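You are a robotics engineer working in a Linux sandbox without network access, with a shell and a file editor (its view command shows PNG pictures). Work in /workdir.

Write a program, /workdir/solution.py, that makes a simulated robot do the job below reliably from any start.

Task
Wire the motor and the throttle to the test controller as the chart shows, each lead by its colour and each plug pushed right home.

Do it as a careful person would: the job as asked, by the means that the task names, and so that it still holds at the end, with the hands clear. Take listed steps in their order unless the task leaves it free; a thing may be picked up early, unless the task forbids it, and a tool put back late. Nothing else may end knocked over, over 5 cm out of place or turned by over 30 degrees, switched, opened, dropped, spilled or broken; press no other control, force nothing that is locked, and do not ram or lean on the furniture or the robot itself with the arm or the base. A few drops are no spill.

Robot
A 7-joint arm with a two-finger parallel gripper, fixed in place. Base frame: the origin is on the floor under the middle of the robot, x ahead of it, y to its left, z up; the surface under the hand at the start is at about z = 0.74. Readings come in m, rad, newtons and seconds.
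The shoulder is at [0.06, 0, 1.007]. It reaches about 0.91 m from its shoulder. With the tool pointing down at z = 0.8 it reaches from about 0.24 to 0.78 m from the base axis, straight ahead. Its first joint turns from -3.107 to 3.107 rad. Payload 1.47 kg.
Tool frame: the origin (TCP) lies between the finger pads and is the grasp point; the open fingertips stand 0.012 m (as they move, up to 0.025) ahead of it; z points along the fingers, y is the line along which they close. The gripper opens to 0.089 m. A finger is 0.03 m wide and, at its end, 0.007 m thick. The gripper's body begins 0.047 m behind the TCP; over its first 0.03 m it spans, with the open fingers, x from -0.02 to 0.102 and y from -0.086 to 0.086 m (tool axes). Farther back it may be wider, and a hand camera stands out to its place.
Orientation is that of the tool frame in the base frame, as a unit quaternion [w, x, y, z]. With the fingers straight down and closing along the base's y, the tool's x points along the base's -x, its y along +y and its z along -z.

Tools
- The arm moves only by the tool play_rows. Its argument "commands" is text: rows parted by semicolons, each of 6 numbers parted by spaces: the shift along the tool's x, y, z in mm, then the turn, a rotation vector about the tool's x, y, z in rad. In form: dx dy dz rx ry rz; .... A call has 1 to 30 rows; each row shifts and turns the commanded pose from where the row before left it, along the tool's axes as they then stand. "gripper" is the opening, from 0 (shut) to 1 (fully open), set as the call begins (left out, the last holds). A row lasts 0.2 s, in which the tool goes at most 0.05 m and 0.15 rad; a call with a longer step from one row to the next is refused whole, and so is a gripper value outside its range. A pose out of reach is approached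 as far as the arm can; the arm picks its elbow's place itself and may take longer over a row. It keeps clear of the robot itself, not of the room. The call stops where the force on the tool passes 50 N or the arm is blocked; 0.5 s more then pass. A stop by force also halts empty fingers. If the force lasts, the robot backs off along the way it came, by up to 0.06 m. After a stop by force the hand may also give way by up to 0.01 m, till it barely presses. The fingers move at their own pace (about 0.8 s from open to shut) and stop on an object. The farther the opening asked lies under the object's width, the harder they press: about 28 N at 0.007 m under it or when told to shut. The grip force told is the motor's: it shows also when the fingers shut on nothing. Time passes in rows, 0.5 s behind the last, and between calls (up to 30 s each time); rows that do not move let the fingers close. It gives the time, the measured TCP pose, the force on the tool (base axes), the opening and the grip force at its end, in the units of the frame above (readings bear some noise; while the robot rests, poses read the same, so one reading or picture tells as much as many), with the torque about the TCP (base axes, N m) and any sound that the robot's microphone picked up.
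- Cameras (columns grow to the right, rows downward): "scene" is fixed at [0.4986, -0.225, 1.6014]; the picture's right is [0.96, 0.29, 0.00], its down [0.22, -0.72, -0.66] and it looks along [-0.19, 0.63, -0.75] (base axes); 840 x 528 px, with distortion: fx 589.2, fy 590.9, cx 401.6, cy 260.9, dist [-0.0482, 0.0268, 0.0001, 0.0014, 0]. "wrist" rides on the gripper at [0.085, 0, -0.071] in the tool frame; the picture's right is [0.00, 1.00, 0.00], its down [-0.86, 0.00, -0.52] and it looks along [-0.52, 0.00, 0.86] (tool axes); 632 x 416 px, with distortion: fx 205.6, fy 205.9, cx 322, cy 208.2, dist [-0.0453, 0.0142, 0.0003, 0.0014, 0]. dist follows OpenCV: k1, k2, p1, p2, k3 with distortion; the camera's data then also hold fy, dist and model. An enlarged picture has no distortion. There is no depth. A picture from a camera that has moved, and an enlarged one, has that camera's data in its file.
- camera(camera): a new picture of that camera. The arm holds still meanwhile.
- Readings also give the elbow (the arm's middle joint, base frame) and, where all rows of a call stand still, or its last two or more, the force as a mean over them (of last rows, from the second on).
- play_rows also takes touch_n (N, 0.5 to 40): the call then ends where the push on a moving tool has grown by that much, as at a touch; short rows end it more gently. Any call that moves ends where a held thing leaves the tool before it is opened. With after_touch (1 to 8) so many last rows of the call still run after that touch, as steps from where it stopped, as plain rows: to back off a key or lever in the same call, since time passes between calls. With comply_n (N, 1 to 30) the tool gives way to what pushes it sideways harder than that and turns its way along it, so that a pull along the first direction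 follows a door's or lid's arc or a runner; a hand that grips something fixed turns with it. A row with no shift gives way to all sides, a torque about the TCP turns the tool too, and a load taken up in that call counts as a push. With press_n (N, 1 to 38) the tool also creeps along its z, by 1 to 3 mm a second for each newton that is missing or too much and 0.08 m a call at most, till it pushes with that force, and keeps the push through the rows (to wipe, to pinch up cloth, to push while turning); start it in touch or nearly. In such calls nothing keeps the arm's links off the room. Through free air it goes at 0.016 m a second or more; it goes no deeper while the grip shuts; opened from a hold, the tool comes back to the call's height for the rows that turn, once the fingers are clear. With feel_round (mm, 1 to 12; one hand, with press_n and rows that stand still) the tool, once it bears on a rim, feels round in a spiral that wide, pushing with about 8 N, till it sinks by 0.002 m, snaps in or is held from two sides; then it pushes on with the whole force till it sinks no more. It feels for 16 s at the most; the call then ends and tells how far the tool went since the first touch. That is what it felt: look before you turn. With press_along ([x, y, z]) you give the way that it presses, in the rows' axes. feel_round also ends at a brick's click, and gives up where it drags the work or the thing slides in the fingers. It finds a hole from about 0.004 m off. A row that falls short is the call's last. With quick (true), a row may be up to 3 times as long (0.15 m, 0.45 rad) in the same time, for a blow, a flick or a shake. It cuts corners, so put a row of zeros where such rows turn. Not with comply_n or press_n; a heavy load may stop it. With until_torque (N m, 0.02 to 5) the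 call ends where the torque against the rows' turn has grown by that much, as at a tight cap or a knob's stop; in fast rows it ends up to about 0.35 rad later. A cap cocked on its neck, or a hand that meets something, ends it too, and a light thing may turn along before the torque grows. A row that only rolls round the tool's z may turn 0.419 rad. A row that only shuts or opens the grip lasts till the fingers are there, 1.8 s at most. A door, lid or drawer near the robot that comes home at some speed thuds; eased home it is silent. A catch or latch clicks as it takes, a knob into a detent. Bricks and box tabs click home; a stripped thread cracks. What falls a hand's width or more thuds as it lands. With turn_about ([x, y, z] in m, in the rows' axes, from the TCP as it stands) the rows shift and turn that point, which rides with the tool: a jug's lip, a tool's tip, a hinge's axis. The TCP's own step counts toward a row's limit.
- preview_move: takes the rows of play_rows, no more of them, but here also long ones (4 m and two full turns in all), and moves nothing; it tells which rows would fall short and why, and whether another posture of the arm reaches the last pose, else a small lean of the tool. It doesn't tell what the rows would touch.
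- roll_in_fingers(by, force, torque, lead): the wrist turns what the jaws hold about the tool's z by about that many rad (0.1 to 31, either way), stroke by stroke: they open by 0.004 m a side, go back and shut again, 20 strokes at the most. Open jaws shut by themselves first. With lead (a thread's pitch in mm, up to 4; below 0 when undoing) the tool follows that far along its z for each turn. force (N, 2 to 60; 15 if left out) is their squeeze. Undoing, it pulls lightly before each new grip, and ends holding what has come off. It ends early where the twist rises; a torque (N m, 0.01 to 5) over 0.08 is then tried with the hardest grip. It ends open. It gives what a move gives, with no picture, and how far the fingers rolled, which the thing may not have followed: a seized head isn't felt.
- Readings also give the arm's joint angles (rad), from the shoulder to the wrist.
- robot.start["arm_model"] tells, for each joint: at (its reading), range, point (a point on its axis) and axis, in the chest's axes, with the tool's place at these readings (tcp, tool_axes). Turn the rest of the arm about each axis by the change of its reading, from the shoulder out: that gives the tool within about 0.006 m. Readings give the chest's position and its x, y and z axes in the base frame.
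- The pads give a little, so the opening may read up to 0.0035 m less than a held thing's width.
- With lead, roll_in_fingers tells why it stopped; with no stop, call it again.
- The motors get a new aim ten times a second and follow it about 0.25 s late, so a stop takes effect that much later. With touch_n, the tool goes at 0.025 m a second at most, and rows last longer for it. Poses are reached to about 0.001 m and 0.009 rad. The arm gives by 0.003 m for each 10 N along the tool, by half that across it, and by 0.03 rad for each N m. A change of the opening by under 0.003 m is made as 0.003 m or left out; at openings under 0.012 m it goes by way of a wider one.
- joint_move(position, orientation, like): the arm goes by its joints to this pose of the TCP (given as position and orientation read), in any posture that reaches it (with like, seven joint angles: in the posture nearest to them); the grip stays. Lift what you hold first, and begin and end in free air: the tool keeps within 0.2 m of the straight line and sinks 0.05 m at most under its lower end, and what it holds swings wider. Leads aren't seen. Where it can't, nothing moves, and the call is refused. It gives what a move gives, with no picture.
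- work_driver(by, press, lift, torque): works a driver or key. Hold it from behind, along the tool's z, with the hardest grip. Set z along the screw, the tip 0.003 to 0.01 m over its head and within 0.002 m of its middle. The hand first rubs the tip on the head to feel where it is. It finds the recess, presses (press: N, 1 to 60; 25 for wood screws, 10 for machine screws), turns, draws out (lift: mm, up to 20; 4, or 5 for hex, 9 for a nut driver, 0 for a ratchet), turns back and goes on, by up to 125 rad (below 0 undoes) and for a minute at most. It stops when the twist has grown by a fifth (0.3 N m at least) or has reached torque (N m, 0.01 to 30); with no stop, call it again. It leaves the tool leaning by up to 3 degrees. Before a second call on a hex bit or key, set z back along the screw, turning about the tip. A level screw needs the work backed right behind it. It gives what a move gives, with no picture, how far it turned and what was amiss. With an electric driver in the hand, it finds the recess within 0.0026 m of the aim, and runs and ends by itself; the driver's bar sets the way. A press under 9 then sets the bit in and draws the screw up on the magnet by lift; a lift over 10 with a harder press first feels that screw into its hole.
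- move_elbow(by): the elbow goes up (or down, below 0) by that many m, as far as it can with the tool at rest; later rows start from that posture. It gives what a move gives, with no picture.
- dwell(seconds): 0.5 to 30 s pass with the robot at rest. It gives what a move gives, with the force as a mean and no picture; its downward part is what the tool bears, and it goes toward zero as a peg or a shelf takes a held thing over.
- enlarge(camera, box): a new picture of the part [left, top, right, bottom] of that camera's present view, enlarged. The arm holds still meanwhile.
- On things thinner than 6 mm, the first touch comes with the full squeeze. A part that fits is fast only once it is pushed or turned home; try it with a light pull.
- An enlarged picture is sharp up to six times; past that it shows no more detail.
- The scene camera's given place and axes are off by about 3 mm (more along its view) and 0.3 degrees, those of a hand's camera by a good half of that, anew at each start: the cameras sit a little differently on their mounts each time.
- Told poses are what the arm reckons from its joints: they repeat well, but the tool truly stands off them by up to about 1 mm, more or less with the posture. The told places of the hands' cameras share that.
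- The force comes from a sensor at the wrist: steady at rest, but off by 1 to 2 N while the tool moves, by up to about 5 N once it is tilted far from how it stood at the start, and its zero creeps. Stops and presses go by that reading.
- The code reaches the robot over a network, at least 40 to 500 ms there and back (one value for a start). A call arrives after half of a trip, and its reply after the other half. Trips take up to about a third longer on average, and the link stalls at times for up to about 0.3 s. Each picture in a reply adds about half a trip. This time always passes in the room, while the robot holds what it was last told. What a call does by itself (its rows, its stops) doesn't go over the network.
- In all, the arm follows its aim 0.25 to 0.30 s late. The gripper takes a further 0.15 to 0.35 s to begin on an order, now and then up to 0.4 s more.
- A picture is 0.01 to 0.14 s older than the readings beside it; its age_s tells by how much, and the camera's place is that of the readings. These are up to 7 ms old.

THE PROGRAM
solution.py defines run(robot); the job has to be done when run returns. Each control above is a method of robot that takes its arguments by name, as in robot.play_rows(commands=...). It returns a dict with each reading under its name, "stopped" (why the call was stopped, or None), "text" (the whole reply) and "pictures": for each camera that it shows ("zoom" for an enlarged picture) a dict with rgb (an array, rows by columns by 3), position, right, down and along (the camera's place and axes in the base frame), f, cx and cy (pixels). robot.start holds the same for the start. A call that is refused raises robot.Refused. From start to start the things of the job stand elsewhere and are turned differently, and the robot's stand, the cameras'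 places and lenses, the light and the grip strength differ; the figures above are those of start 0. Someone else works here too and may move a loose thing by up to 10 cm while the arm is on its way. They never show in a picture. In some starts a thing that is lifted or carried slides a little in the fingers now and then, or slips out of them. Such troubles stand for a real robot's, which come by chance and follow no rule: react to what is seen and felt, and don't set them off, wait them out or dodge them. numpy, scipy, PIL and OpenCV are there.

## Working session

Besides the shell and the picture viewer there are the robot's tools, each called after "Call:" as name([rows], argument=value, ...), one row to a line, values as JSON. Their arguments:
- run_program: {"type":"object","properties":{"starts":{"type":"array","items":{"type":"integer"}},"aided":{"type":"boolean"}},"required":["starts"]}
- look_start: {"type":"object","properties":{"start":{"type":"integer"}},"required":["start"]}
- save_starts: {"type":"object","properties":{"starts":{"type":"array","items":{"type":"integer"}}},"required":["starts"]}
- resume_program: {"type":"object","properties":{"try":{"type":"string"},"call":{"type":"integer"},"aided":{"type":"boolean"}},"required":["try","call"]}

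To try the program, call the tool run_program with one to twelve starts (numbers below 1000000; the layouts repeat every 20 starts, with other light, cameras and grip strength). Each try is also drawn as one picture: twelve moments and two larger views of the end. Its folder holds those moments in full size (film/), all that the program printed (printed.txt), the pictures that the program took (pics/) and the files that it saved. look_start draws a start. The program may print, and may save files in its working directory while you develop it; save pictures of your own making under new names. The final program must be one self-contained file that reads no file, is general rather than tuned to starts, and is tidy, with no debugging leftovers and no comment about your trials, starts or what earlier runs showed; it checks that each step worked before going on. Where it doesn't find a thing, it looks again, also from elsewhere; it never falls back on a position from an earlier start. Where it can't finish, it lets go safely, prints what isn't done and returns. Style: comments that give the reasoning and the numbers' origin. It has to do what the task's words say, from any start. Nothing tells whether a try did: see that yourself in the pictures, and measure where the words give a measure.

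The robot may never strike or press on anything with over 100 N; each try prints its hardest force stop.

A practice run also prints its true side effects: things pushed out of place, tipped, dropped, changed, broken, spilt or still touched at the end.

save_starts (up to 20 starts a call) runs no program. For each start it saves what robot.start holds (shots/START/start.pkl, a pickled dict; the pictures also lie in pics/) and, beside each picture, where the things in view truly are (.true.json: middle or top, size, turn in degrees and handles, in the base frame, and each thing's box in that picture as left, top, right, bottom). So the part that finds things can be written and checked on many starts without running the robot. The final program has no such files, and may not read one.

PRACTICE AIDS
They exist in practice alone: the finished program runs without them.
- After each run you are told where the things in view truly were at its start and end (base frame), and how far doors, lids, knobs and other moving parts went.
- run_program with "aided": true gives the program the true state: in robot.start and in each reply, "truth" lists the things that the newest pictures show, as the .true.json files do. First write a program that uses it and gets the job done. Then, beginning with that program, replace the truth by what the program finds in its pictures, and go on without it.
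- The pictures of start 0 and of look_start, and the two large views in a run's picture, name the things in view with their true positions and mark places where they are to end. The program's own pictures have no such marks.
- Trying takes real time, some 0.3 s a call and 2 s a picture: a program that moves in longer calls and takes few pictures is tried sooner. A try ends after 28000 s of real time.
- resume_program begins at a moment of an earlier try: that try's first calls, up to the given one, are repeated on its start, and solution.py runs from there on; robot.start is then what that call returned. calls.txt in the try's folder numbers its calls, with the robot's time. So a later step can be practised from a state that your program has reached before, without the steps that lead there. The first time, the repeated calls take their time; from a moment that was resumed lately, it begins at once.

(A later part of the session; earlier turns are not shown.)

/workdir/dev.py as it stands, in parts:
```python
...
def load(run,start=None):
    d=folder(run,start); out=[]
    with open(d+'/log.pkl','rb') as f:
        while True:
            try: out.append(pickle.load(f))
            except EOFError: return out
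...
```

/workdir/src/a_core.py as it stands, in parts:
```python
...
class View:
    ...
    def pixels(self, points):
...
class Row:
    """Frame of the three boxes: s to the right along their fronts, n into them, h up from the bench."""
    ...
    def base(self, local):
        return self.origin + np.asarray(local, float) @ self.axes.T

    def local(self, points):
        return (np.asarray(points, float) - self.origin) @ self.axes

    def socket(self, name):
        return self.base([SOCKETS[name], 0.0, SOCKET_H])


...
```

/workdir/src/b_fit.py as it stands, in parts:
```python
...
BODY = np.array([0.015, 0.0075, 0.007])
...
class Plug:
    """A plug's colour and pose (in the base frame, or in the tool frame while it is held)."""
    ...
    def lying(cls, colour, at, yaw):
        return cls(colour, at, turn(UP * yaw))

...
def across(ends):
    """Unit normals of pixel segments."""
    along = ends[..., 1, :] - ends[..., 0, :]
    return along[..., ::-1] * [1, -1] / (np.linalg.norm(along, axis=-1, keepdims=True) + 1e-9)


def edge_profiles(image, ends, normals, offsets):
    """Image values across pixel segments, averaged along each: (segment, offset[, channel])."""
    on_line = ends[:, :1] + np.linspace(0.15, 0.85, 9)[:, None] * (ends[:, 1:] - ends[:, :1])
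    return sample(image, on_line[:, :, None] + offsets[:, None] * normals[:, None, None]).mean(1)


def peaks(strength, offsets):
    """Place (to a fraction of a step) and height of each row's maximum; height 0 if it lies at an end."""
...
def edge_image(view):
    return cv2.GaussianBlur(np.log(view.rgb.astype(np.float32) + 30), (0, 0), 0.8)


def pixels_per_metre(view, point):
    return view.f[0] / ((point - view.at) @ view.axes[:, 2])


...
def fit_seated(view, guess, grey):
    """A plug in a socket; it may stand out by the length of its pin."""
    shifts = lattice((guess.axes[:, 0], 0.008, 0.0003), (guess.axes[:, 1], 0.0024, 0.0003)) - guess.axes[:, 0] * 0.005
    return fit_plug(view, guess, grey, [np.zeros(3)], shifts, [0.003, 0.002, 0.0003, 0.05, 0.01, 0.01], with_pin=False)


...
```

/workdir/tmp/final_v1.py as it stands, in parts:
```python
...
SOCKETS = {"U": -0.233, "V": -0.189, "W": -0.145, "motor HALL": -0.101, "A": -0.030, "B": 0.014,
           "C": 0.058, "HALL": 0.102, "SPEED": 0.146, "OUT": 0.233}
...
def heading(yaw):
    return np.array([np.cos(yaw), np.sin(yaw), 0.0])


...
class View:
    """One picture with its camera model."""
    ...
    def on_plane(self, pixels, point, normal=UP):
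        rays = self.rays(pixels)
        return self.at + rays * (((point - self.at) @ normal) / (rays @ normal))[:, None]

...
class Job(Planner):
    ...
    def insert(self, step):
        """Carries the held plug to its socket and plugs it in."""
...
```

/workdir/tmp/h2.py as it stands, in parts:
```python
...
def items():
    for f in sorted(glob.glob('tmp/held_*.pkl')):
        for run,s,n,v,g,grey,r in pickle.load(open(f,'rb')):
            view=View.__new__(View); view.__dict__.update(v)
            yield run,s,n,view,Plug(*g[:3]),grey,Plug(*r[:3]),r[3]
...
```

View /workdir/tmp/m.png

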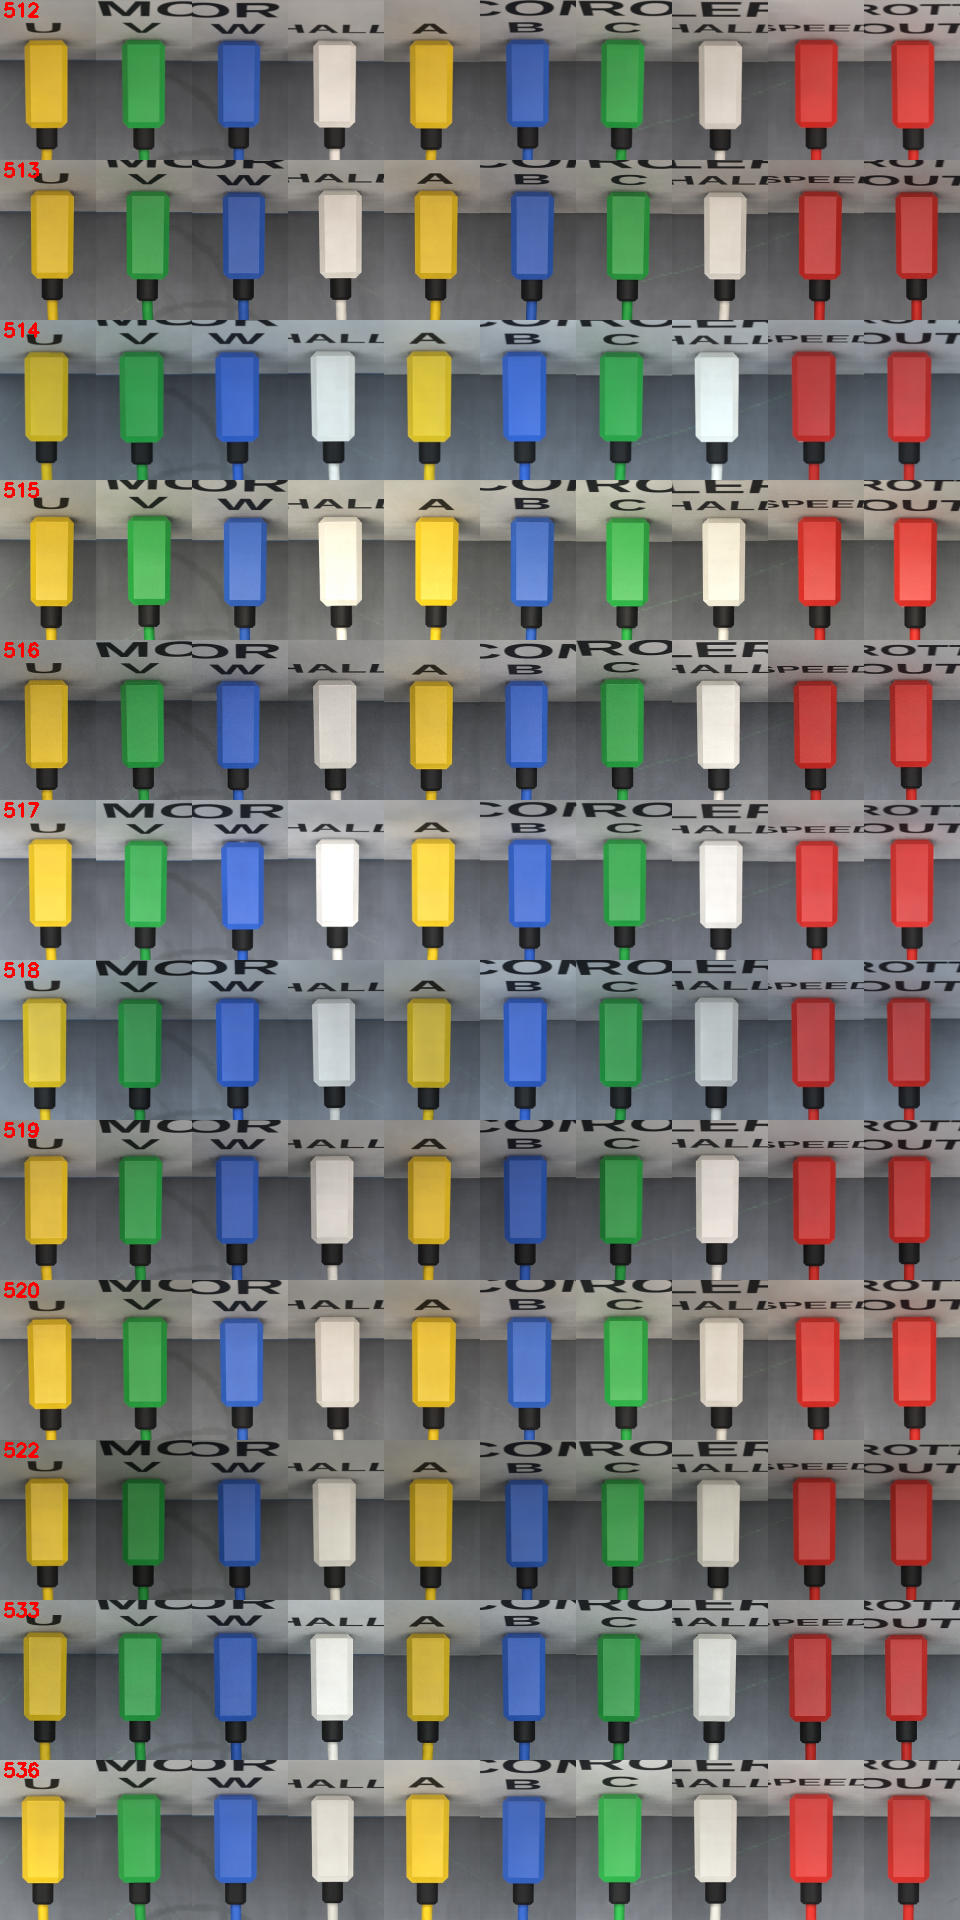

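```bash
cd /workdir; python3 - <<'E'
import glob,cv2,numpy as np
def fs(run,st): return sorted(glob.glob(f'runs/{run}_start{st}/pics/*_zoom.png'),key=lambda f:int(f.split('/')[-1].split('_')[0]))
F=fs('035',517)[-10:]; print(F)
ims=[cv2.imread(f) for f in (F[1],F[2],F[3],F[5])]; print(ims[0].shape)
h,w=ims[0].shape[:2]
cv2.imwrite('tmp/m.png',np.hstack([cv2.resize(im[:, w//2-100:w//2+100],None,fx=2,fy=2,interpolation=cv2.INTER_CUBIC) for im in ims]))
E
cat runs/035_start517/pics/$(ls runs/035_start517/pics | sort -n | tail -2 | head -1); sed -n 1,400p runs/035_start517/calls.txt | awk '{printf "%s:%s:%s ",$1,$2,substr($4,1,2)}' | head -c 1500
```

```text
['runs/035_start517/pics/771_zoom.png', 'runs/035_start517/pics/775_zoom.png', 'runs/035_start517/pics/778_zoom.png', 'runs/035_start517/pics/781_zoom.png', 'runs/035_start517/pics/784_zoom.png', 'runs/035_start517/pics/787_zoom.png', 'runs/035_start517/pics/790_zoom.png', 'runs/035_start517/pics/793_zoom.png', 'runs/035_start517/pics/796_zoom.png', 'runs/035_start517/pics/799_zoom.png']
(415, 632, 3)
{"position": [0.5249, 0.293, 0.9288], "right": [0.7077, -0.7065, 0.0025], "down": [-0.6931, -0.6937, 0.196], "along": [-0.1367, -0.1404, -0.9806], "f": 1008.6, "cx": 311.6, "cy": 528.6, "age_s": 0.033}1:4.2:jo 2:6.0:pl 3:7.0:pl 4:8.0:pl 5:8.2:en 6:9.8:jo 7:11.6:pl 8:12.5:pl 9:12.8:en 10:14.3:pl 11:16.8:jo 12:20.0:pl 13:21.0:pl 14:21.2:en 15:23.5:pl 16:24.5:pl 17:24.7:en 18:27.0:pl 19:28.0:pl 20:28.2:en 21:30.5:pl 22:31.5:pl 23:31.7:en 24:34.0:pl 25:35.0:pl 26:35.2:en 27:37.0:en 28:44.0:pl 29:46.2:jo 30:47.4:pl 31:48.3:pl 32:48.6:en 33:51.7:jo 34:52.9:pl 35:53.8:pl 36:54.1:en 37:57.3:jo 38:59.7:pl 39:60.6:pl 40:60.9:en 41:63.4:jo 42:66.0:pl 43:67.1:pl 44:67.4:en 45:70.2:pl 46:71.4:pl 47:72.6:pl 48:75.0:pl 49:76.3:pl 50:79.6:pl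 51:79.8:en 52:86.7:pl 53:86.9:en 54:91.5:pl 55:92.7:pl 56:93.6:pl 57:94.6:pl 58:95.6:pl 59:96.6:pl 60:97.7:pl 61:98.7:pl 62:99.7:pl 63:100.7:pl 64:101.7:pl 65:102.7:pl 66:103.7:pl 67:104.7:pl 68:105.7:pl 69:106.6:pl 70:108.4:pl 71:109.6:pl 72:111.7:pl 73:120.2:pl 74:121.2:pl 75:121.4:en 76:129.3:pl 77:131.3:jo 78:133.8:pl 79:134.8:pl 80:135.0:en 81:138.1:jo 82:140.1:pl 83:141.2:pl 84:141.4:en 85:144.2:jo 86:145.4:pl 87:146.4:pl 88:146.6:en 89:150.4:jo 90:152.9:pl 91:153.9:pl 92:154.1:en 93:156.9:pl 94:158.1:pl 95:159.3:pl 96:161.5:pl 97:163.0:pl 98:166.2:pl 99:166.5:en 100:173.7:pl 101:173.9:en 102:178.3:pl 103:179.5:pl 104:180.5:pl 105:181.4:pl 106:182.4:pl 107:183.4:pl 108:184.4:pl 109:185.4:pl 110:186.3:pl 111:187.3:pl 112:188.3:pl 113:189.3:pl 114:190.2:pl 115:191.2:pl 116:192.2:pl 117:194.0:pl 118:195.2:pl 119:197.2:pl 120:205.7:pl 121:206.7:pl 122:206.9:en 123:214.8:pl 124:216.8:jo 125:218.0:pl 126:219.0:pl 127:219.2:en 128:222.3:jo 129:224.3:pl
```

View /workdir/tmp/m.png

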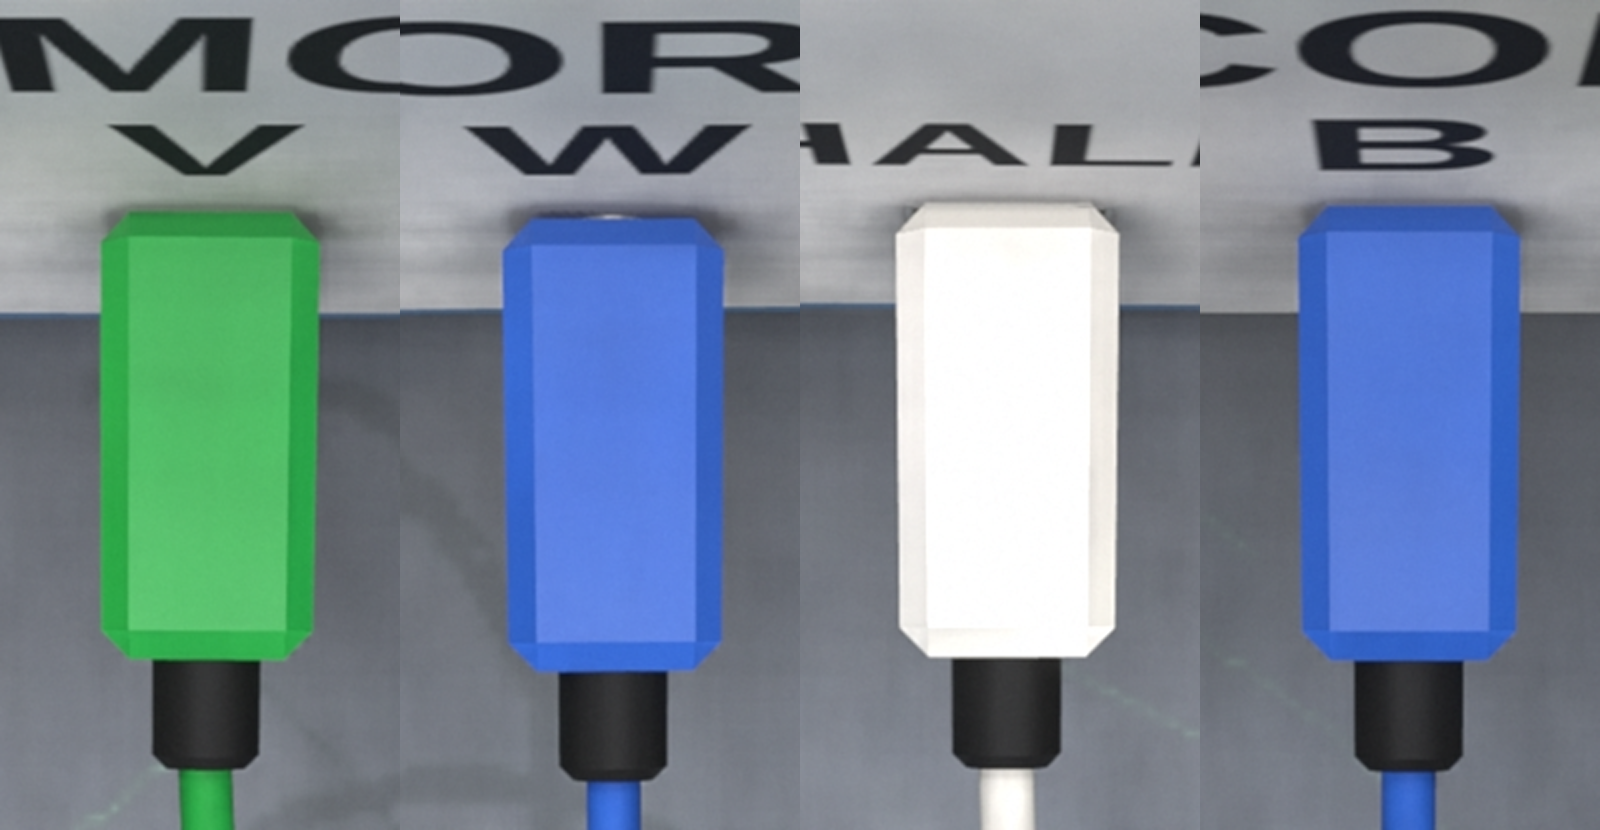

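View /workdir/runs/035_start517/film.png

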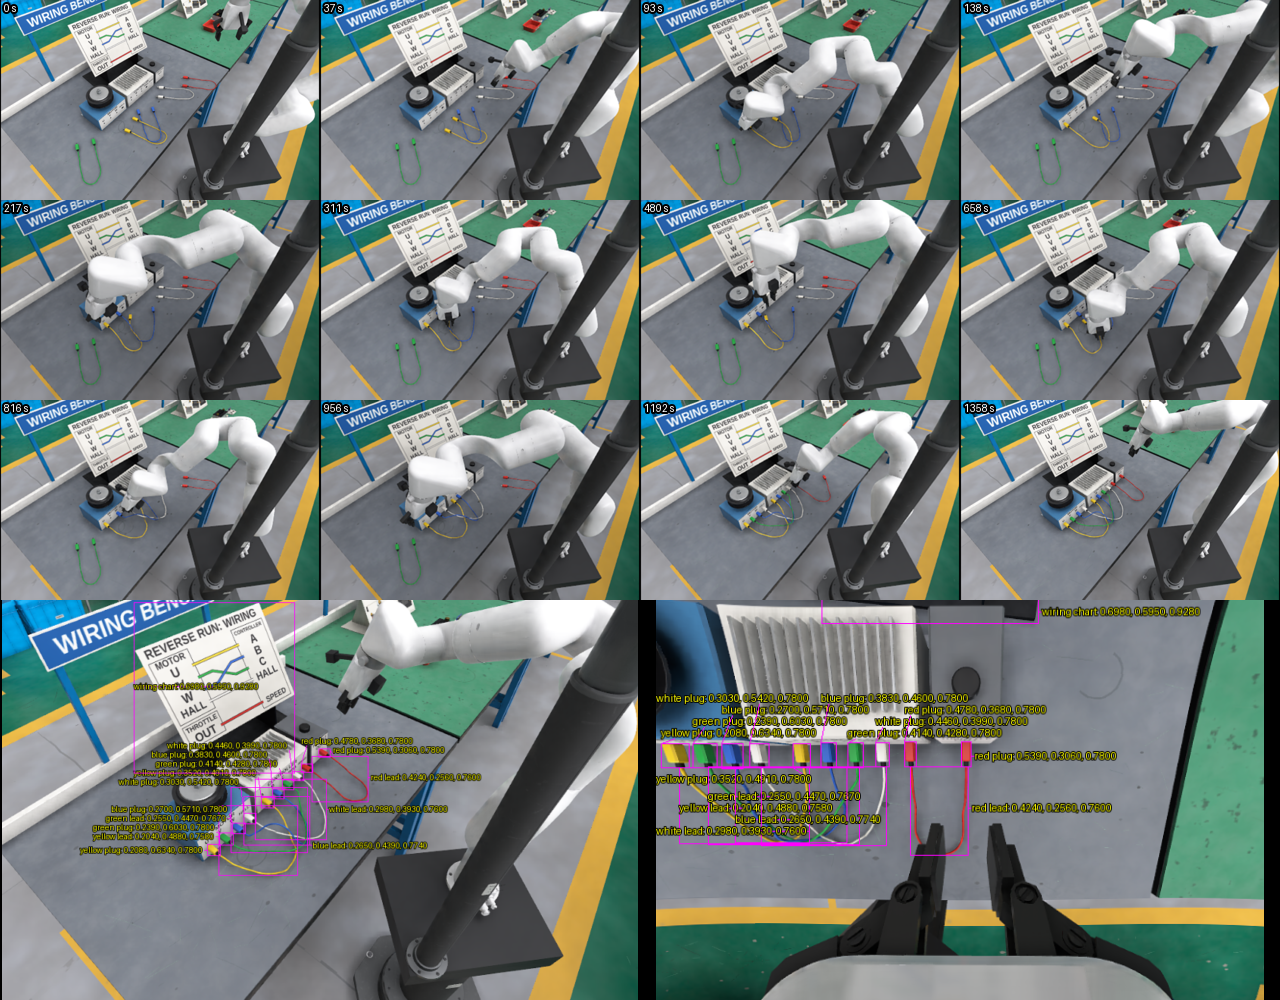

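```bash
cd /workdir; cat > tmp/gaps.py <<'E'
# offline: for each final try, depth of each plug in the last ten close-ups, relative to the try's median
import sys,glob,json,cv2,numpy as np
sys.path.insert(0,'.')
import importlib.util
sp=importlib.util.spec_from_file_location('S','tmp/final_v1.py'); S=importlib.util.module_from_spec(sp); sp.loader.exec_module(S)
COL=dict(zip(S.SOCKETS,['yellow','green','blue','white','yellow','blue','green','white','red','red']))
def view(f):
    j=json.load(open(f[:-4]+'.json')); j['rgb']=cv2.imread(f)[...,::-1]; return S.View(j)
def nose(v):
    """rows of the body's rear edge (plug/boot boundary) and of the box's foot"""
    im=v.rgb.astype(np.float32); h,w=im.shape[:2]
    dark=(im.max(2)<45)[int(h*.6):, w//2-70:w//2+70]
    u=np.argmax(np.convolve(dark.sum(0),np.ones(30),'same'))+w//2-70
    p=im[:,u-8:u+9].max(2).mean(1); g=np.gradient(p); k=int(h*.6)+np.argmin(g[int(h*.6):int(h*.92)])
    a,b,c=-g[k-1:k+2]; return u,k+0.5*(a-c)/(a-2*b+c)
if __name__=='__main__':
  for d in sorted(glob.glob('runs/03[45]_start*')):
    fs=sorted(glob.glob(d+'/pics/*_zoom.png'),key=lambda f:int(f.split('/')[-1].split('_')[0]))[-10:]
    V=[view(f) for f in fs]; P=np.array([v.on_plane([nose(v)],S.UP*(0.785))[0] for v in V])
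    yaw=np.arctan2(*(P[-1]-P[0])[1::-1])+np.pi/2; n=(P@S.heading(yaw))*1000; s=np.array(list(S.SOCKETS.values()))
    from scipy.stats import siegelslopes
    m,b=siegelslopes(n,s); print(d[-3:],' '.join('%5.2f'%x for x in (m*s+b-n)))
E
python3 tmp/gaps.py; python3 - <<'E'
import glob,json
for f in sorted(glob.glob('/workdir/runs/035_start517/pics/*_zoom.json'),key=lambda f:int(f.split('/')[-1].split('_')[0])):
    j=json.load(open(f))
    if 1000<j['f']<1060: print(f.split('/')[-1],j['position'])
E
```

```text
500  0.17 -0.14 -0.05 -0.26  0.12 -0.10  0.15  0.09  0.05 -0.05
501 -0.18 -0.11  0.17  0.01  0.01  0.18 -0.06  0.16 -0.01 -0.05
502 -0.06  0.00  0.04 -0.00  0.10 -0.04  0.05 -0.01 -0.08  0.08
503  0.16 -0.34  0.11 -0.08  0.12  0.23 -0.10 -0.14 -0.03  0.03
504  0.15  0.26 -0.04 -0.08 -0.00  0.01  0.00 -0.20  0.03  0.00
505  0.03  0.05 -0.08 -0.09 -0.02  0.11  0.02  0.05 -0.07 -0.08
506  0.03 -0.01  0.11 -0.03 -0.27  0.35  0.00  0.25 -0.00 -0.00
507 -0.02  0.04  0.09 -0.15  0.02 -0.02 -0.34 -0.02  0.02  0.09
508 -0.36 -0.26  0.16 -0.03  0.03  0.18  0.14  0.11 -0.10 -0.10
509  0.01 -0.10 -0.02  0.19 -0.05  0.13  0.02 -0.01 -0.07  0.08
510  0.01 -0.19  0.16 -0.05  0.04  0.16 -0.16  0.13 -0.04 -0.01
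511 -0.13  0.07  0.01 -0.11 -0.01  0.01 -0.17  0.08  0.01 -0.04
512  0.53  0.21  0.03 -0.07 -0.05 -0.02  0.00  0.10 -0.13  0.00
513  0.18 -0.01  0.15 -0.10 -0.27  0.12 -0.10 -0.03  0.06  0.01
514  0.07 -0.06  0.19 -0.07  0.02 -0.21 -0.02 -0.06  0.02  0.47
515 -0.00 -0.04  0.02  0.03  0.00  0.03  0.09 -0.01 -0.10 -0.13
516  0.00  0.03  0.05 -0.18 -0.09 -0.00 -0.18 -0.06  0.23  0.00
517 -0.98 -0.52  0.25 -0.66  0.03  0.06 -0.00  0.02 -0.05  0.00
518  0.02  0.02 -0.10 -0.27  0.08 -0.02  0.17 -0.15 -0.05  0.02
519  0.00  0.09 -0.28 -0.09  0.29  0.00 -0.25 -0.13  0.20  0.11
520  0.32 -0.13 -0.00  0.02 -0.00  0.11 -0.21  0.00  0.24 -0.06
522  0.02 -0.03 -0.00  0.13 -0.06  0.00  0.04  0.30 -0.02 -0.07
533 -0.10  0.25  0.00  0.04 -0.13 -0.02  0.09  0.00  0.20 -0.14
536  0.03 -0.13 -0.07  0.06  0.14 -0.10  0.09  0.09 -0.03 -0.19
093_zoom.json [0.1949, 0.6216, 0.9297]
149_zoom.json [0.2575, 0.5597, 0.9296]
386_zoom.json [0.3702, 0.4457, 0.9299]
469_zoom.json [0.3382, 0.4777, 0.9296]
518_zoom.json [0.2892, 0.5279, 0.9297]
568_zoom.json [0.4318, 0.3859, 0.9286]
619_zoom.json [0.4008, 0.4172, 0.9295]
668_zoom.json [0.2261, 0.5912, 0.9292]
716_zoom.json [0.4631, 0.3542, 0.9288]
766_zoom.json [0.5244, 0.2926, 0.9287]
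771_zoom.json [0.1971, 0.6213, 0.9297]
778_zoom.json [0.2577, 0.5596, 0.9295]
781_zoom.json [0.2883, 0.5291, 0.9295]
784_zoom.json [0.3391, 0.4771, 0.9288]
787_zoom.json [0.3695, 0.4467, 0.9294]
790_zoom.json [0.4009, 0.4155, 0.9299]
793_zoom.json [0.4321, 0.3848, 0.9293]
799_zoom.json [0.5249, 0.293, 0.9288]
```

```bash
cd /workdir; python3 - <<'E'
import sys; sys.path.insert(0,'tmp')
from gaps import *
ims=[]
for k in (93,149,668,518,771,775,778,781):
    f='runs/035_start517/pics/%03d_zoom.png'%k; v=view(f); u,r=nose(v); P=v.on_plane([(u,r)],S.UP*.785)[0]
    print(k,round(P@S.heading(np.pi/4)*1000,2),v.at,v.axes[:,2].round(3),v.f)
    ims.append(cv2.resize(cv2.imread(f)[:, u-50:u+50],None,fx=2,fy=2,interpolation=cv2.INTER_CUBIC))
cv2.imwrite('tmp/m.png',np.hstack(ims))
E
sed -n 100,124p runs/035_start517/calls.txt | tr '\n' ';'
```

```text
93 577.75 [0.1949 0.6216 0.9297] [-0.134 -0.135 -0.982] [1008.6 1008.6]
149 577.61 [0.2575 0.5597 0.9296] [-0.136 -0.135 -0.981] [1008.6 1008.6]
668 577.66 [0.2261 0.5912 0.9292] [-0.136 -0.14  -0.981] [1008.6 1008.6]
518 577.65 [0.2892 0.5279 0.9297] [-0.142 -0.136 -0.98 ] [1008.6 1008.6]
771 577.97 [0.1971 0.6213 0.9297] [-0.137 -0.139 -0.981] [1007.7 1007.7]
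775 577.61 [0.2256 0.5899 0.9293] [-0.135 -0.131 -0.982] [995.8 995.8]
778 576.93 [0.2577 0.5596 0.9295] [-0.137 -0.139 -0.981] [1007.7 1007.7]
781 577.94 [0.2883 0.5291 0.9295] [-0.135 -0.141 -0.981] [1007.8 1007.8]
100 173.7 s play_rows;101 173.9 s enlarge;102 178.3 s play_rows;103 179.5 s play_rows;104 180.5 s play_rows;105 181.4 s play_rows;106 182.4 s play_rows;107 183.4 s play_rows;108 184.4 s play_rows;109 185.4 s play_rows;110 186.3 s play_rows;111 187.3 s play_rows;112 188.3 s play_rows;113 189.3 s play_rows;114 190.2 s play_rows;115 191.2 s play_rows;116 192.2 s play_rows;117 194.0 s play_rows;118 195.2 s play_rows;119 197.2 s play_rows;120 205.7 s play_rows;121 206.7 s play_rows;122 206.9 s enlarge;123 214.8 s play_rows;124 216.8 s joint_move;
```

View /workdir/tmp/m.png

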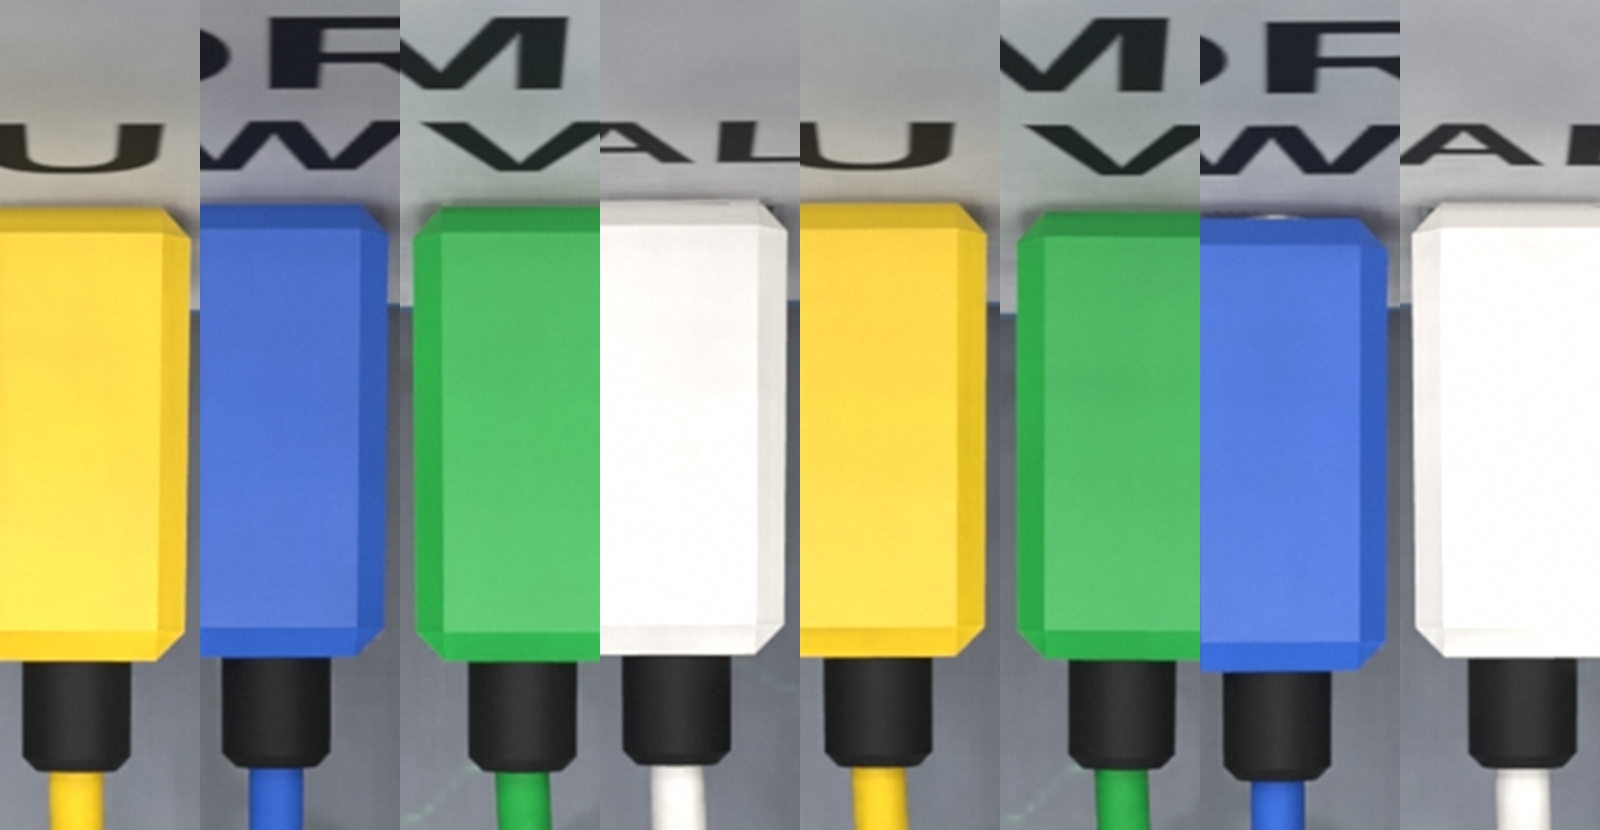

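```bash
cd /workdir
cat > tmp/foot.py <<'E'
import sys; sys.path.insert(0,'tmp')
from gaps import *
import pickle
from multiprocessing import Pool
def one(d):
    fs=sorted(glob.glob(d+'/pics/*_zoom.png'),key=lambda f:int(f.split('/')[-1].split('_')[0]))
    V=[view(f) for f in fs[-10:]]; P=np.array([v.on_plane([nose(v)],S.UP*(0.785))[0] for v in V])
    yaw=np.arctan2(*(P[-1]-P[0])[1::-1])+np.pi/2; yaw=np.round(yaw/(np.pi/4))*np.pi/4
    row=S.Row([0,0,0.74],yaw); s=np.array(list(S.SOCKETS.values())); L=row.local(P)
    row=S.Row(row.base([np.median(L[:,0]-s),np.median(L[:,1])+0.030,0]),yaw)
    grey=np.median(V[0].rgb[-100:].reshape(-1,3),0).astype(np.float32); out=[]
    for f in fs:
        j=json.load(open(f[:-4]+'.json')); l=row.local(j['position'])
        if not(980<j['f']<1080 and abs(l[2]-.19)<.004 and abs(l[1]+.035)<.008): continue
        name=min(S.SOCKETS,key=lambda k:abs(S.SOCKETS[k]-l[0])); v=view(f)
        g=S.Plug.lying(COL[name],row.socket(name)-row.normal*S.BODY[0],yaw); fit=S.fit_seated(v,g,grey)
        out.append((d[-3:],f,name,(row.origin,row.yaw),(g.at-fit.at)@row.normal,fit.support,f in fs[-10:]))
    return out
if __name__=='__main__':
    with Pool(8) as p: R=sum(p.map(one,sorted(glob.glob('runs/03[45]_start*'))),[])
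    pickle.dump(R,open('tmp/foot.pkl','wb')); print(len(R))
E
time python3 tmp/foot.py; nproc
```

```text
479
2
real	0m37.603s
user	1m6.922s
sys	0m6.196s
```

View /workdir/runs/035_start512/film.png

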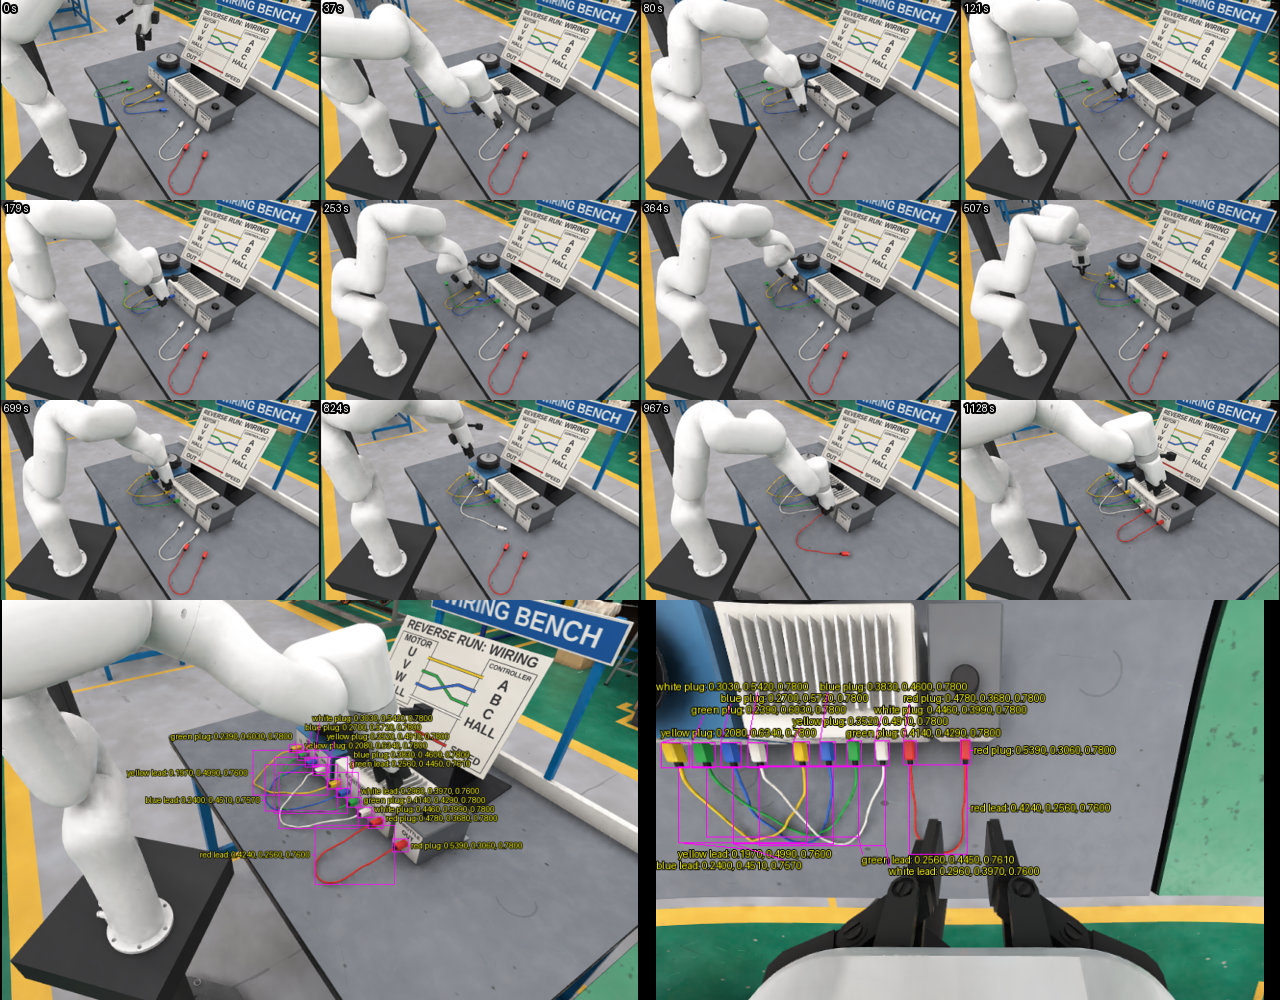

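```bash
cd /workdir; cat > tmp/foot2.py <<'E'
import sys; sys.path.insert(0,'tmp')
from gaps import *
import pickle,collections
R=pickle.load(open('tmp/foot.pkl','rb'))
def foot(view,row,socket):
    s=S.SOCKETS[socket]
    ends=view.pixels(row.base([[[s+a,0,0],[s+a+0.004,0,0]] for a in np.r_[-0.036:-0.012:0.004,0.012:0.036:0.004]]))
    normals=S.across(ends); normals*=np.sign(normals[:,1:]); scale=S.pixels_per_metre(view,row.base([s,0,0]))
    offs=np.arange(-0.004*scale,0.004*scale,0.5)
    prof=S.edge_profiles(S.edge_image(view).mean(2),ends,normals,offs)
    sh,h=S.peaks(-np.gradient(prof,axis=1),offs)
    return sh,h
T=collections.defaultdict(dict)
for st,f,name,row,gap,sup,last in R:
    row=S.Row(*row); v=view(f); sh,h=foot(v,row,name); k=S.pixels_per_metre(v,row.socket(name))
    m=np.median(sh); T[st].setdefault(name,[]).append((gap*1000,m/k*1000,np.median(abs(sh-m))/k*1000,np.median(h)))
pickle.dump(dict(T),open('tmp/foot2.pkl','wb'))
for st,D in T.items():
    print(st,'raw ',' '.join('%5.2f'%(D[n][-1][0]-D[n][0][0]) for n in S.SOCKETS),'| rel',' '.join('%5.2f'%(D[n][-1][0]-D[n][-1][1]-D[n][0][0]+D[n][0][1]) for n in S.SOCKETS))
print()
for st,D in T.items():
    a=np.array([D[n][-1][0]-D[n][-1][1] for n in S.SOCKETS]); print(st,'abs',' '.join('%5.2f'%x for x in a-np.median(a)),'med %.2f mad %.2f h %.3f'%(np.median(a),max(e[2] for n in D for e in D[n]),min(e[3] for n in D for e in D[n])))
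E
python3 tmp/foot2.py
```

```text
500 raw   0.41  0.04 -0.03 -0.17  0.33 -0.04  0.13  0.12  0.13  0.21 | rel  0.40  0.06  0.05  0.09  0.17  0.05  0.02  0.07  0.05  0.07
501 raw  -0.03  0.13  0.39 -0.05 -0.04  0.13 -0.26 -0.11 -0.25 -0.07 | rel -0.04  0.03  0.07 -0.02  0.05 -0.02 -0.08 -0.05 -0.05 -0.04
502 raw   0.09 -0.60 -0.06  0.29 -0.06  0.04 -0.13  0.07 -0.54 -0.23 | rel  0.20  0.15  0.07  0.05  0.09  0.16  0.07  0.04  0.05 -0.09
503 raw   0.44 -0.14  0.16  0.16  0.32  0.37  0.21 -0.24 -0.05 -0.11 | rel  0.47 -0.02 -0.03  0.07  0.13  0.14  0.05  0.01  0.00 -0.05
504 raw  -0.44  0.00  0.00  0.00  0.53 -0.07  0.18 -0.39 -0.03 -0.12 | rel -0.23  0.00  0.00  0.00  0.20  0.15  0.09 -0.10  0.01 -0.01
505 raw   0.06  0.17 -0.21 -0.23  0.17  0.32  0.02  0.12  0.10 -0.25 | rel  0.03  0.06 -0.02 -0.05  0.09  0.18  0.02  0.05  0.03 -0.14
506 raw   0.24 -0.05  0.22  0.08 -0.41  0.27 -0.11  0.19  0.10  0.33 | rel  0.10  0.03  0.04 -0.01  0.03  0.04 -0.02 -0.02 -0.00  0.11
507 raw   0.13  0.08  0.03 -0.24 -0.01 -0.12 -0.33 -0.11  0.04 -0.05 | rel  0.05 -0.02  0.03  0.03 -0.05  0.03  0.04 -0.05  0.05 -0.05
508 raw  -0.20 -0.38  0.05 -0.03  0.19  0.23  0.00  0.11 -0.08 -0.12 | rel -0.05 -0.10  0.07 -0.02  0.05  0.02 -0.02  0.01  0.05  0.02
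509 raw   0.03 -0.23  0.04  0.32 -0.13  0.18 -0.17  0.07  0.05 -0.05 | rel  0.18 -0.05  0.11  0.13 -0.00  0.07 -0.02  0.06  0.10 -0.00
510 raw   0.17 -0.22  0.25 -0.13  0.23  0.07 -0.18  0.13 -0.03 -0.17 | rel  0.02 -0.02  0.09  0.05  0.04  0.07 -0.01  0.07 -0.01  0.02
511 raw   0.05  0.18  0.14 -0.12  0.07 -0.05 -0.10  0.39 -0.05  0.04 | rel -0.03  0.03  0.01  0.01  0.04  0.10 -0.00  0.06  0.01 -0.07
512 raw   0.31 -0.00 -0.22 -0.30 -0.13  0.04  0.18 -0.08  0.18  0.14 | rel  0.23 -0.08 -0.03 -0.01 -0.06  0.08  0.10 -0.05  0.05 -0.01
513 raw   0.20 -0.07  0.28  0.03 -0.23 -0.05  0.01  0.03  0.08 -0.19 | rel  0.06 -0.03  0.10  0.08  0.00  0.03  0.01  0.03  0.02 -0.11
514 raw   0.20 -0.32  0.00 -0.06  0.08 -0.35 -0.32 -0.59 -0.08  0.09 | rel  0.02  0.01  0.24 -0.03  0.09 -0.05 -0.07 -0.17 -0.07  0.06
515 raw  -0.01  0.10  0.06  0.04  0.17 -0.17  0.19  0.03  0.05 -0.01 | rel  0.02  0.03  0.08  0.12  0.08  0.06  0.03  0.01  0.03  0.01
516 raw   0.13  0.00  0.17 -0.02 -0.08 -3.34 -0.16 -0.07  0.05 -0.05 | rel  0.14  0.13  0.03  0.01  0.06 -3.53 -0.03  0.04  0.10 -0.03
517 raw  -0.21  0.06  0.68 -0.28  0.20  0.10  0.17 -0.03 -0.12 -0.41 | rel  0.00  0.05  0.64 -0.04  0.10  0.04  0.05 -0.04  0.01 -0.08
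518 raw   0.11  0.15 -0.02 -0.17  0.28  0.07  0.27 -0.13  0.04 -0.12 | rel  0.07 -0.02  0.04  0.02  0.05  0.06  0.12 -0.03  0.02 -0.00
519 raw   0.24 -0.02 -0.31 -0.03  0.23  0.02 -0.10 -0.16 -0.01 -0.08 | rel  0.08 -0.04 -0.00 -0.04  0.16  0.07 -0.00  0.02  0.09  0.03
520 raw   0.36 -0.27 -0.12 -0.04 -0.06  0.18 -0.51  0.13  0.13  0.14 | rel  0.42  0.02  0.08 -0.03  0.05  0.14 -0.20  0.06 -0.01  0.31
522 raw   0.15 -0.26 -0.10  0.35 -0.17 -0.04  0.01  0.24 -0.23 -0.22 | rel  0.09  0.14  0.02  0.05 -0.04 -0.01  0.04  0.05 -0.03  0.02
533 raw  -0.09  0.17 -0.15  0.00 -0.07  0.21  0.15 -0.20  0.21  0.10 | rel  0.00 -0.04 -0.03 -0.00  0.02  0.06  0.00 -0.04 -0.01 -0.02
536 raw  -0.20 -0.45 -0.29 -0.07  0.12 -12.64  0.08 -0.06 -0.16 -0.31 | rel -0.01 -0.05 -0.07 -0.01  0.08 -12.55 -0.01 -0.07  0.01 -0.10

500 abs  0.58  0.18  0.21  0.13 -0.08 -0.20 -0.23 -0.22 -0.22  0.08 med 1.04 mad 0.03 h 0.078
501 abs  0.12  0.30  0.33  0.22 -0.09 -0.23 -0.23 -0.08 -0.22  0.08 med 0.45 mad 0.03 h 0.094
502 abs  0.58  0.20  0.31  0.16  0.02 -0.05 -0.20 -0.27 -0.31 -0.02 med 0.98 mad 0.09 h 0.082
503 abs  0.62  0.18  0.18  0.12 -0.05 -0.07 -0.21 -0.20 -0.23  0.05 med 0.84 mad 0.05 h 0.056
504 abs  0.16  0.31  0.13  0.05 -0.10 -0.05 -0.15 -0.41 -0.05  0.25 med 1.07 mad 0.04 h 0.069
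505 abs  0.17  0.21  0.22  0.09 -0.20 -0.09 -0.20 -0.35 -0.20  0.22 med 0.91 mad 0.06 h 0.080
506 abs  0.26  0.29  0.24  0.14 -0.16 -0.05 -0.27 -0.20 -0.29  0.05 med 0.57 mad 0.05 h 0.060
507 abs  0.20  0.15  0.25  0.21 -0.17 -0.12 -0.21 -0.18 -0.13  0.12 med 0.78 mad 0.06 h 0.054
508 abs  0.24  0.14  0.27  0.08 -0.10 -0.08 -0.21 -0.16 -0.24  0.14 med 0.67 mad 0.10 h 0.077
509 abs  0.36  0.18  0.24  0.17 -0.05 -0.16 -0.25 -0.22 -0.37  0.05 med 1.00 mad 0.16 h 0.063
510 abs  0.28  0.23  0.27  0.14 -0.10 -0.13 -0.27 -0.21 -0.29  0.10 med 0.87 mad 0.06 h 0.062
511 abs  0.11  0.16  0.17  0.10 -0.15 -0.10 -0.19 -0.20 -0.19  0.10 med 0.89 mad 0.03 h 0.047
512 abs  0.36  0.06  0.10  0.08 -0.25 -0.19 -0.14 -0.06 -0.25  0.10 med 0.81 mad 0.02 h 0.056
513 abs  0.27  0.15  0.25  0.21 -0.24 -0.10 -0.27 -0.17 -0.19  0.10 med 0.80 mad 0.05 h 0.073
514 abs  0.35  0.33  0.59  0.01 -0.01 -0.14 -0.11 -0.26 -0.14  0.54 med 0.70 mad 0.05 h 0.060
515 abs  0.27  0.18  0.22  0.23 -0.18 -0.10 -0.23 -0.23 -0.25  0.10 med 0.82 mad 0.04 h 0.085
516 abs  0.37  0.21  0.22  0.12 -0.11 -0.16 -0.29 -0.18 -0.16  0.11 med 0.80 mad 0.07 h 0.059
517 abs  0.19  0.25  0.80  0.12 -0.02 -0.09 -0.20 -0.21 -0.24  0.02 med 0.57 mad 0.06 h 0.077
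518 abs  0.30  0.23  0.21  0.08 -0.12 -0.19 -0.08 -0.23 -0.17  0.17 med 0.79 mad 0.05 h 0.055
519 abs  0.15  0.04  0.08  0.01 -0.01 -0.25 -0.36 -0.29 -0.18  0.06 med 0.99 mad 0.07 h 0.061
520 abs  0.61  0.22  0.22  0.09 -0.09 -0.14 -0.33 -0.15 -0.24  0.12 med 1.52 mad 0.07 h 0.077
522 abs  0.43  0.29  0.25  0.19 -0.08 -0.17 -0.20 -0.12 -0.38  0.08 med 0.72 mad 0.09 h 0.061
533 abs  0.20  0.39  0.33  0.17 -0.18 -0.18 -0.19 -0.14 -0.12  0.12 med 0.35 mad 0.04 h 0.050
536 abs  0.22  0.18  0.16  0.18 -0.10 -0.15 -0.17 -0.14 -0.17  0.10 med 0.78 mad 0.03 h 0.069
```

Call:
save_starts(starts=[512,517,520])

```text
shots/512: start.pkl, pics/000_scene.true.json, pics/000_wrist.true.json
shots/517: start.pkl, pics/000_scene.true.json, pics/000_wrist.true.json
shots/520: start.pkl, pics/000_scene.true.json, pics/000_wrist.true.json
```

```bash
cd /workdir; cat > tmp/sheet.py <<'E'
# sheet.py RUN START FROM TO COLS SCALE : montage of a try's saved pictures by picture number
import sys,glob,cv2,numpy as np
run,st,a,b,cols,sc=sys.argv[1],sys.argv[2],int(sys.argv[3]),int(sys.argv[4]),int(sys.argv[5]),float(sys.argv[6])
num=lambda f:int(f.split('/')[-1].split('_')[0])
ims=[]
for f in sorted(glob.glob(f'runs/{run}_start{st}/pics/*.png'),key=num):
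    if a<=num(f)<=b:
        im=cv2.resize(cv2.imread(f),(int(632*sc),int(416*sc)),interpolation=cv2.INTER_AREA); cv2.putText(im,str(num(f)),(4,16),0,.55,(0,255,255),2); ims.append(im)
while len(ims)%cols: ims.append(ims[0]*0)
cv2.imwrite('tmp/m.png',np.vstack([np.hstack(ims[i:i+cols]) for i in range(0,len(ims),cols)])); print(len(ims))
E
python3 tmp/sheet.py 035 512 215 400 6 0.42; cat src/h_plan.py | grep -n "say(" ; grep -n "say(" src/i_work.py
```

```text
30
184:        say("plan", round(best(frozenset())[0], 2), {k: self.row.local(v.plug.at)[:2].round(2).tolist() for k, v in steps.items()})
288:        say("drag score", round(best, 2), len(options))
38:        say("lying", plug.colour, self.row.local(fit.at).round(4), np.degrees(turn_vector(turn(-UP * self.row.yaw) @ fit.axes)).round(1), round(near[0].support, 2), round(fit.support, 2), round(fit.filled, 2), sight.cover(fit))
76:        say("width", arm.width, "crowded", crowded, "height", round(arm.at[2] - grasp.at[2], 4))
101:        say("held", (fit.seen_from(guess.at, guess.axes).at * 1000).round(1), np.degrees(turn_vector(guess.axes.T @ fit.axes)).round(1), round(fit.support, 2), round(fit.filled, 2))
107:        say("own top", round(shares.get(fit.colour, 1 - sum(shares.values())), 2))
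171:            say("  push", round(went * 1000, 1), force.round(1), (-astray * 1000)[::2].round(1), arm.sounds)
186:        say("pushed", round(went * 1000, 1), round(gap * 1000, 1), round(-force[1]), arm.sounds, jammed, "left", ((arm.force - self.free_force) @ row.axes).round(1), "off line", ((arm.at - line) @ row.axes * 1000)[::2].round(1))
226:        say("seated", socket, (fit.seen_from(guess.at, guess.axes).at * 1000).round(1), round(fit.support, 2), round(fit.filled, 2))
231:        say("push home")
265:        say("lay", pose is not None)
279:        say("drag", colour, self.row.local(point).round(3), (shift @ self.row.axes).round(3), round(profile.max(), 2), round(offsets[profile.argmax()], 4), round(self.seen.finger_room(colour, point, grasp.yaw), 3))
285:        say("cord width", arm.width, round(arm.at[2] - grasp.at[2], 4))
298:        say("next", colour, socket, self.row.local(plug.at).round(3), round(np.degrees(wrap(plug.yaw - self.row.yaw))), plug.under, self.is_awkward(colour, plug.at), round(plug.support, 2))
348:                say("TROUBLE", trouble)
```

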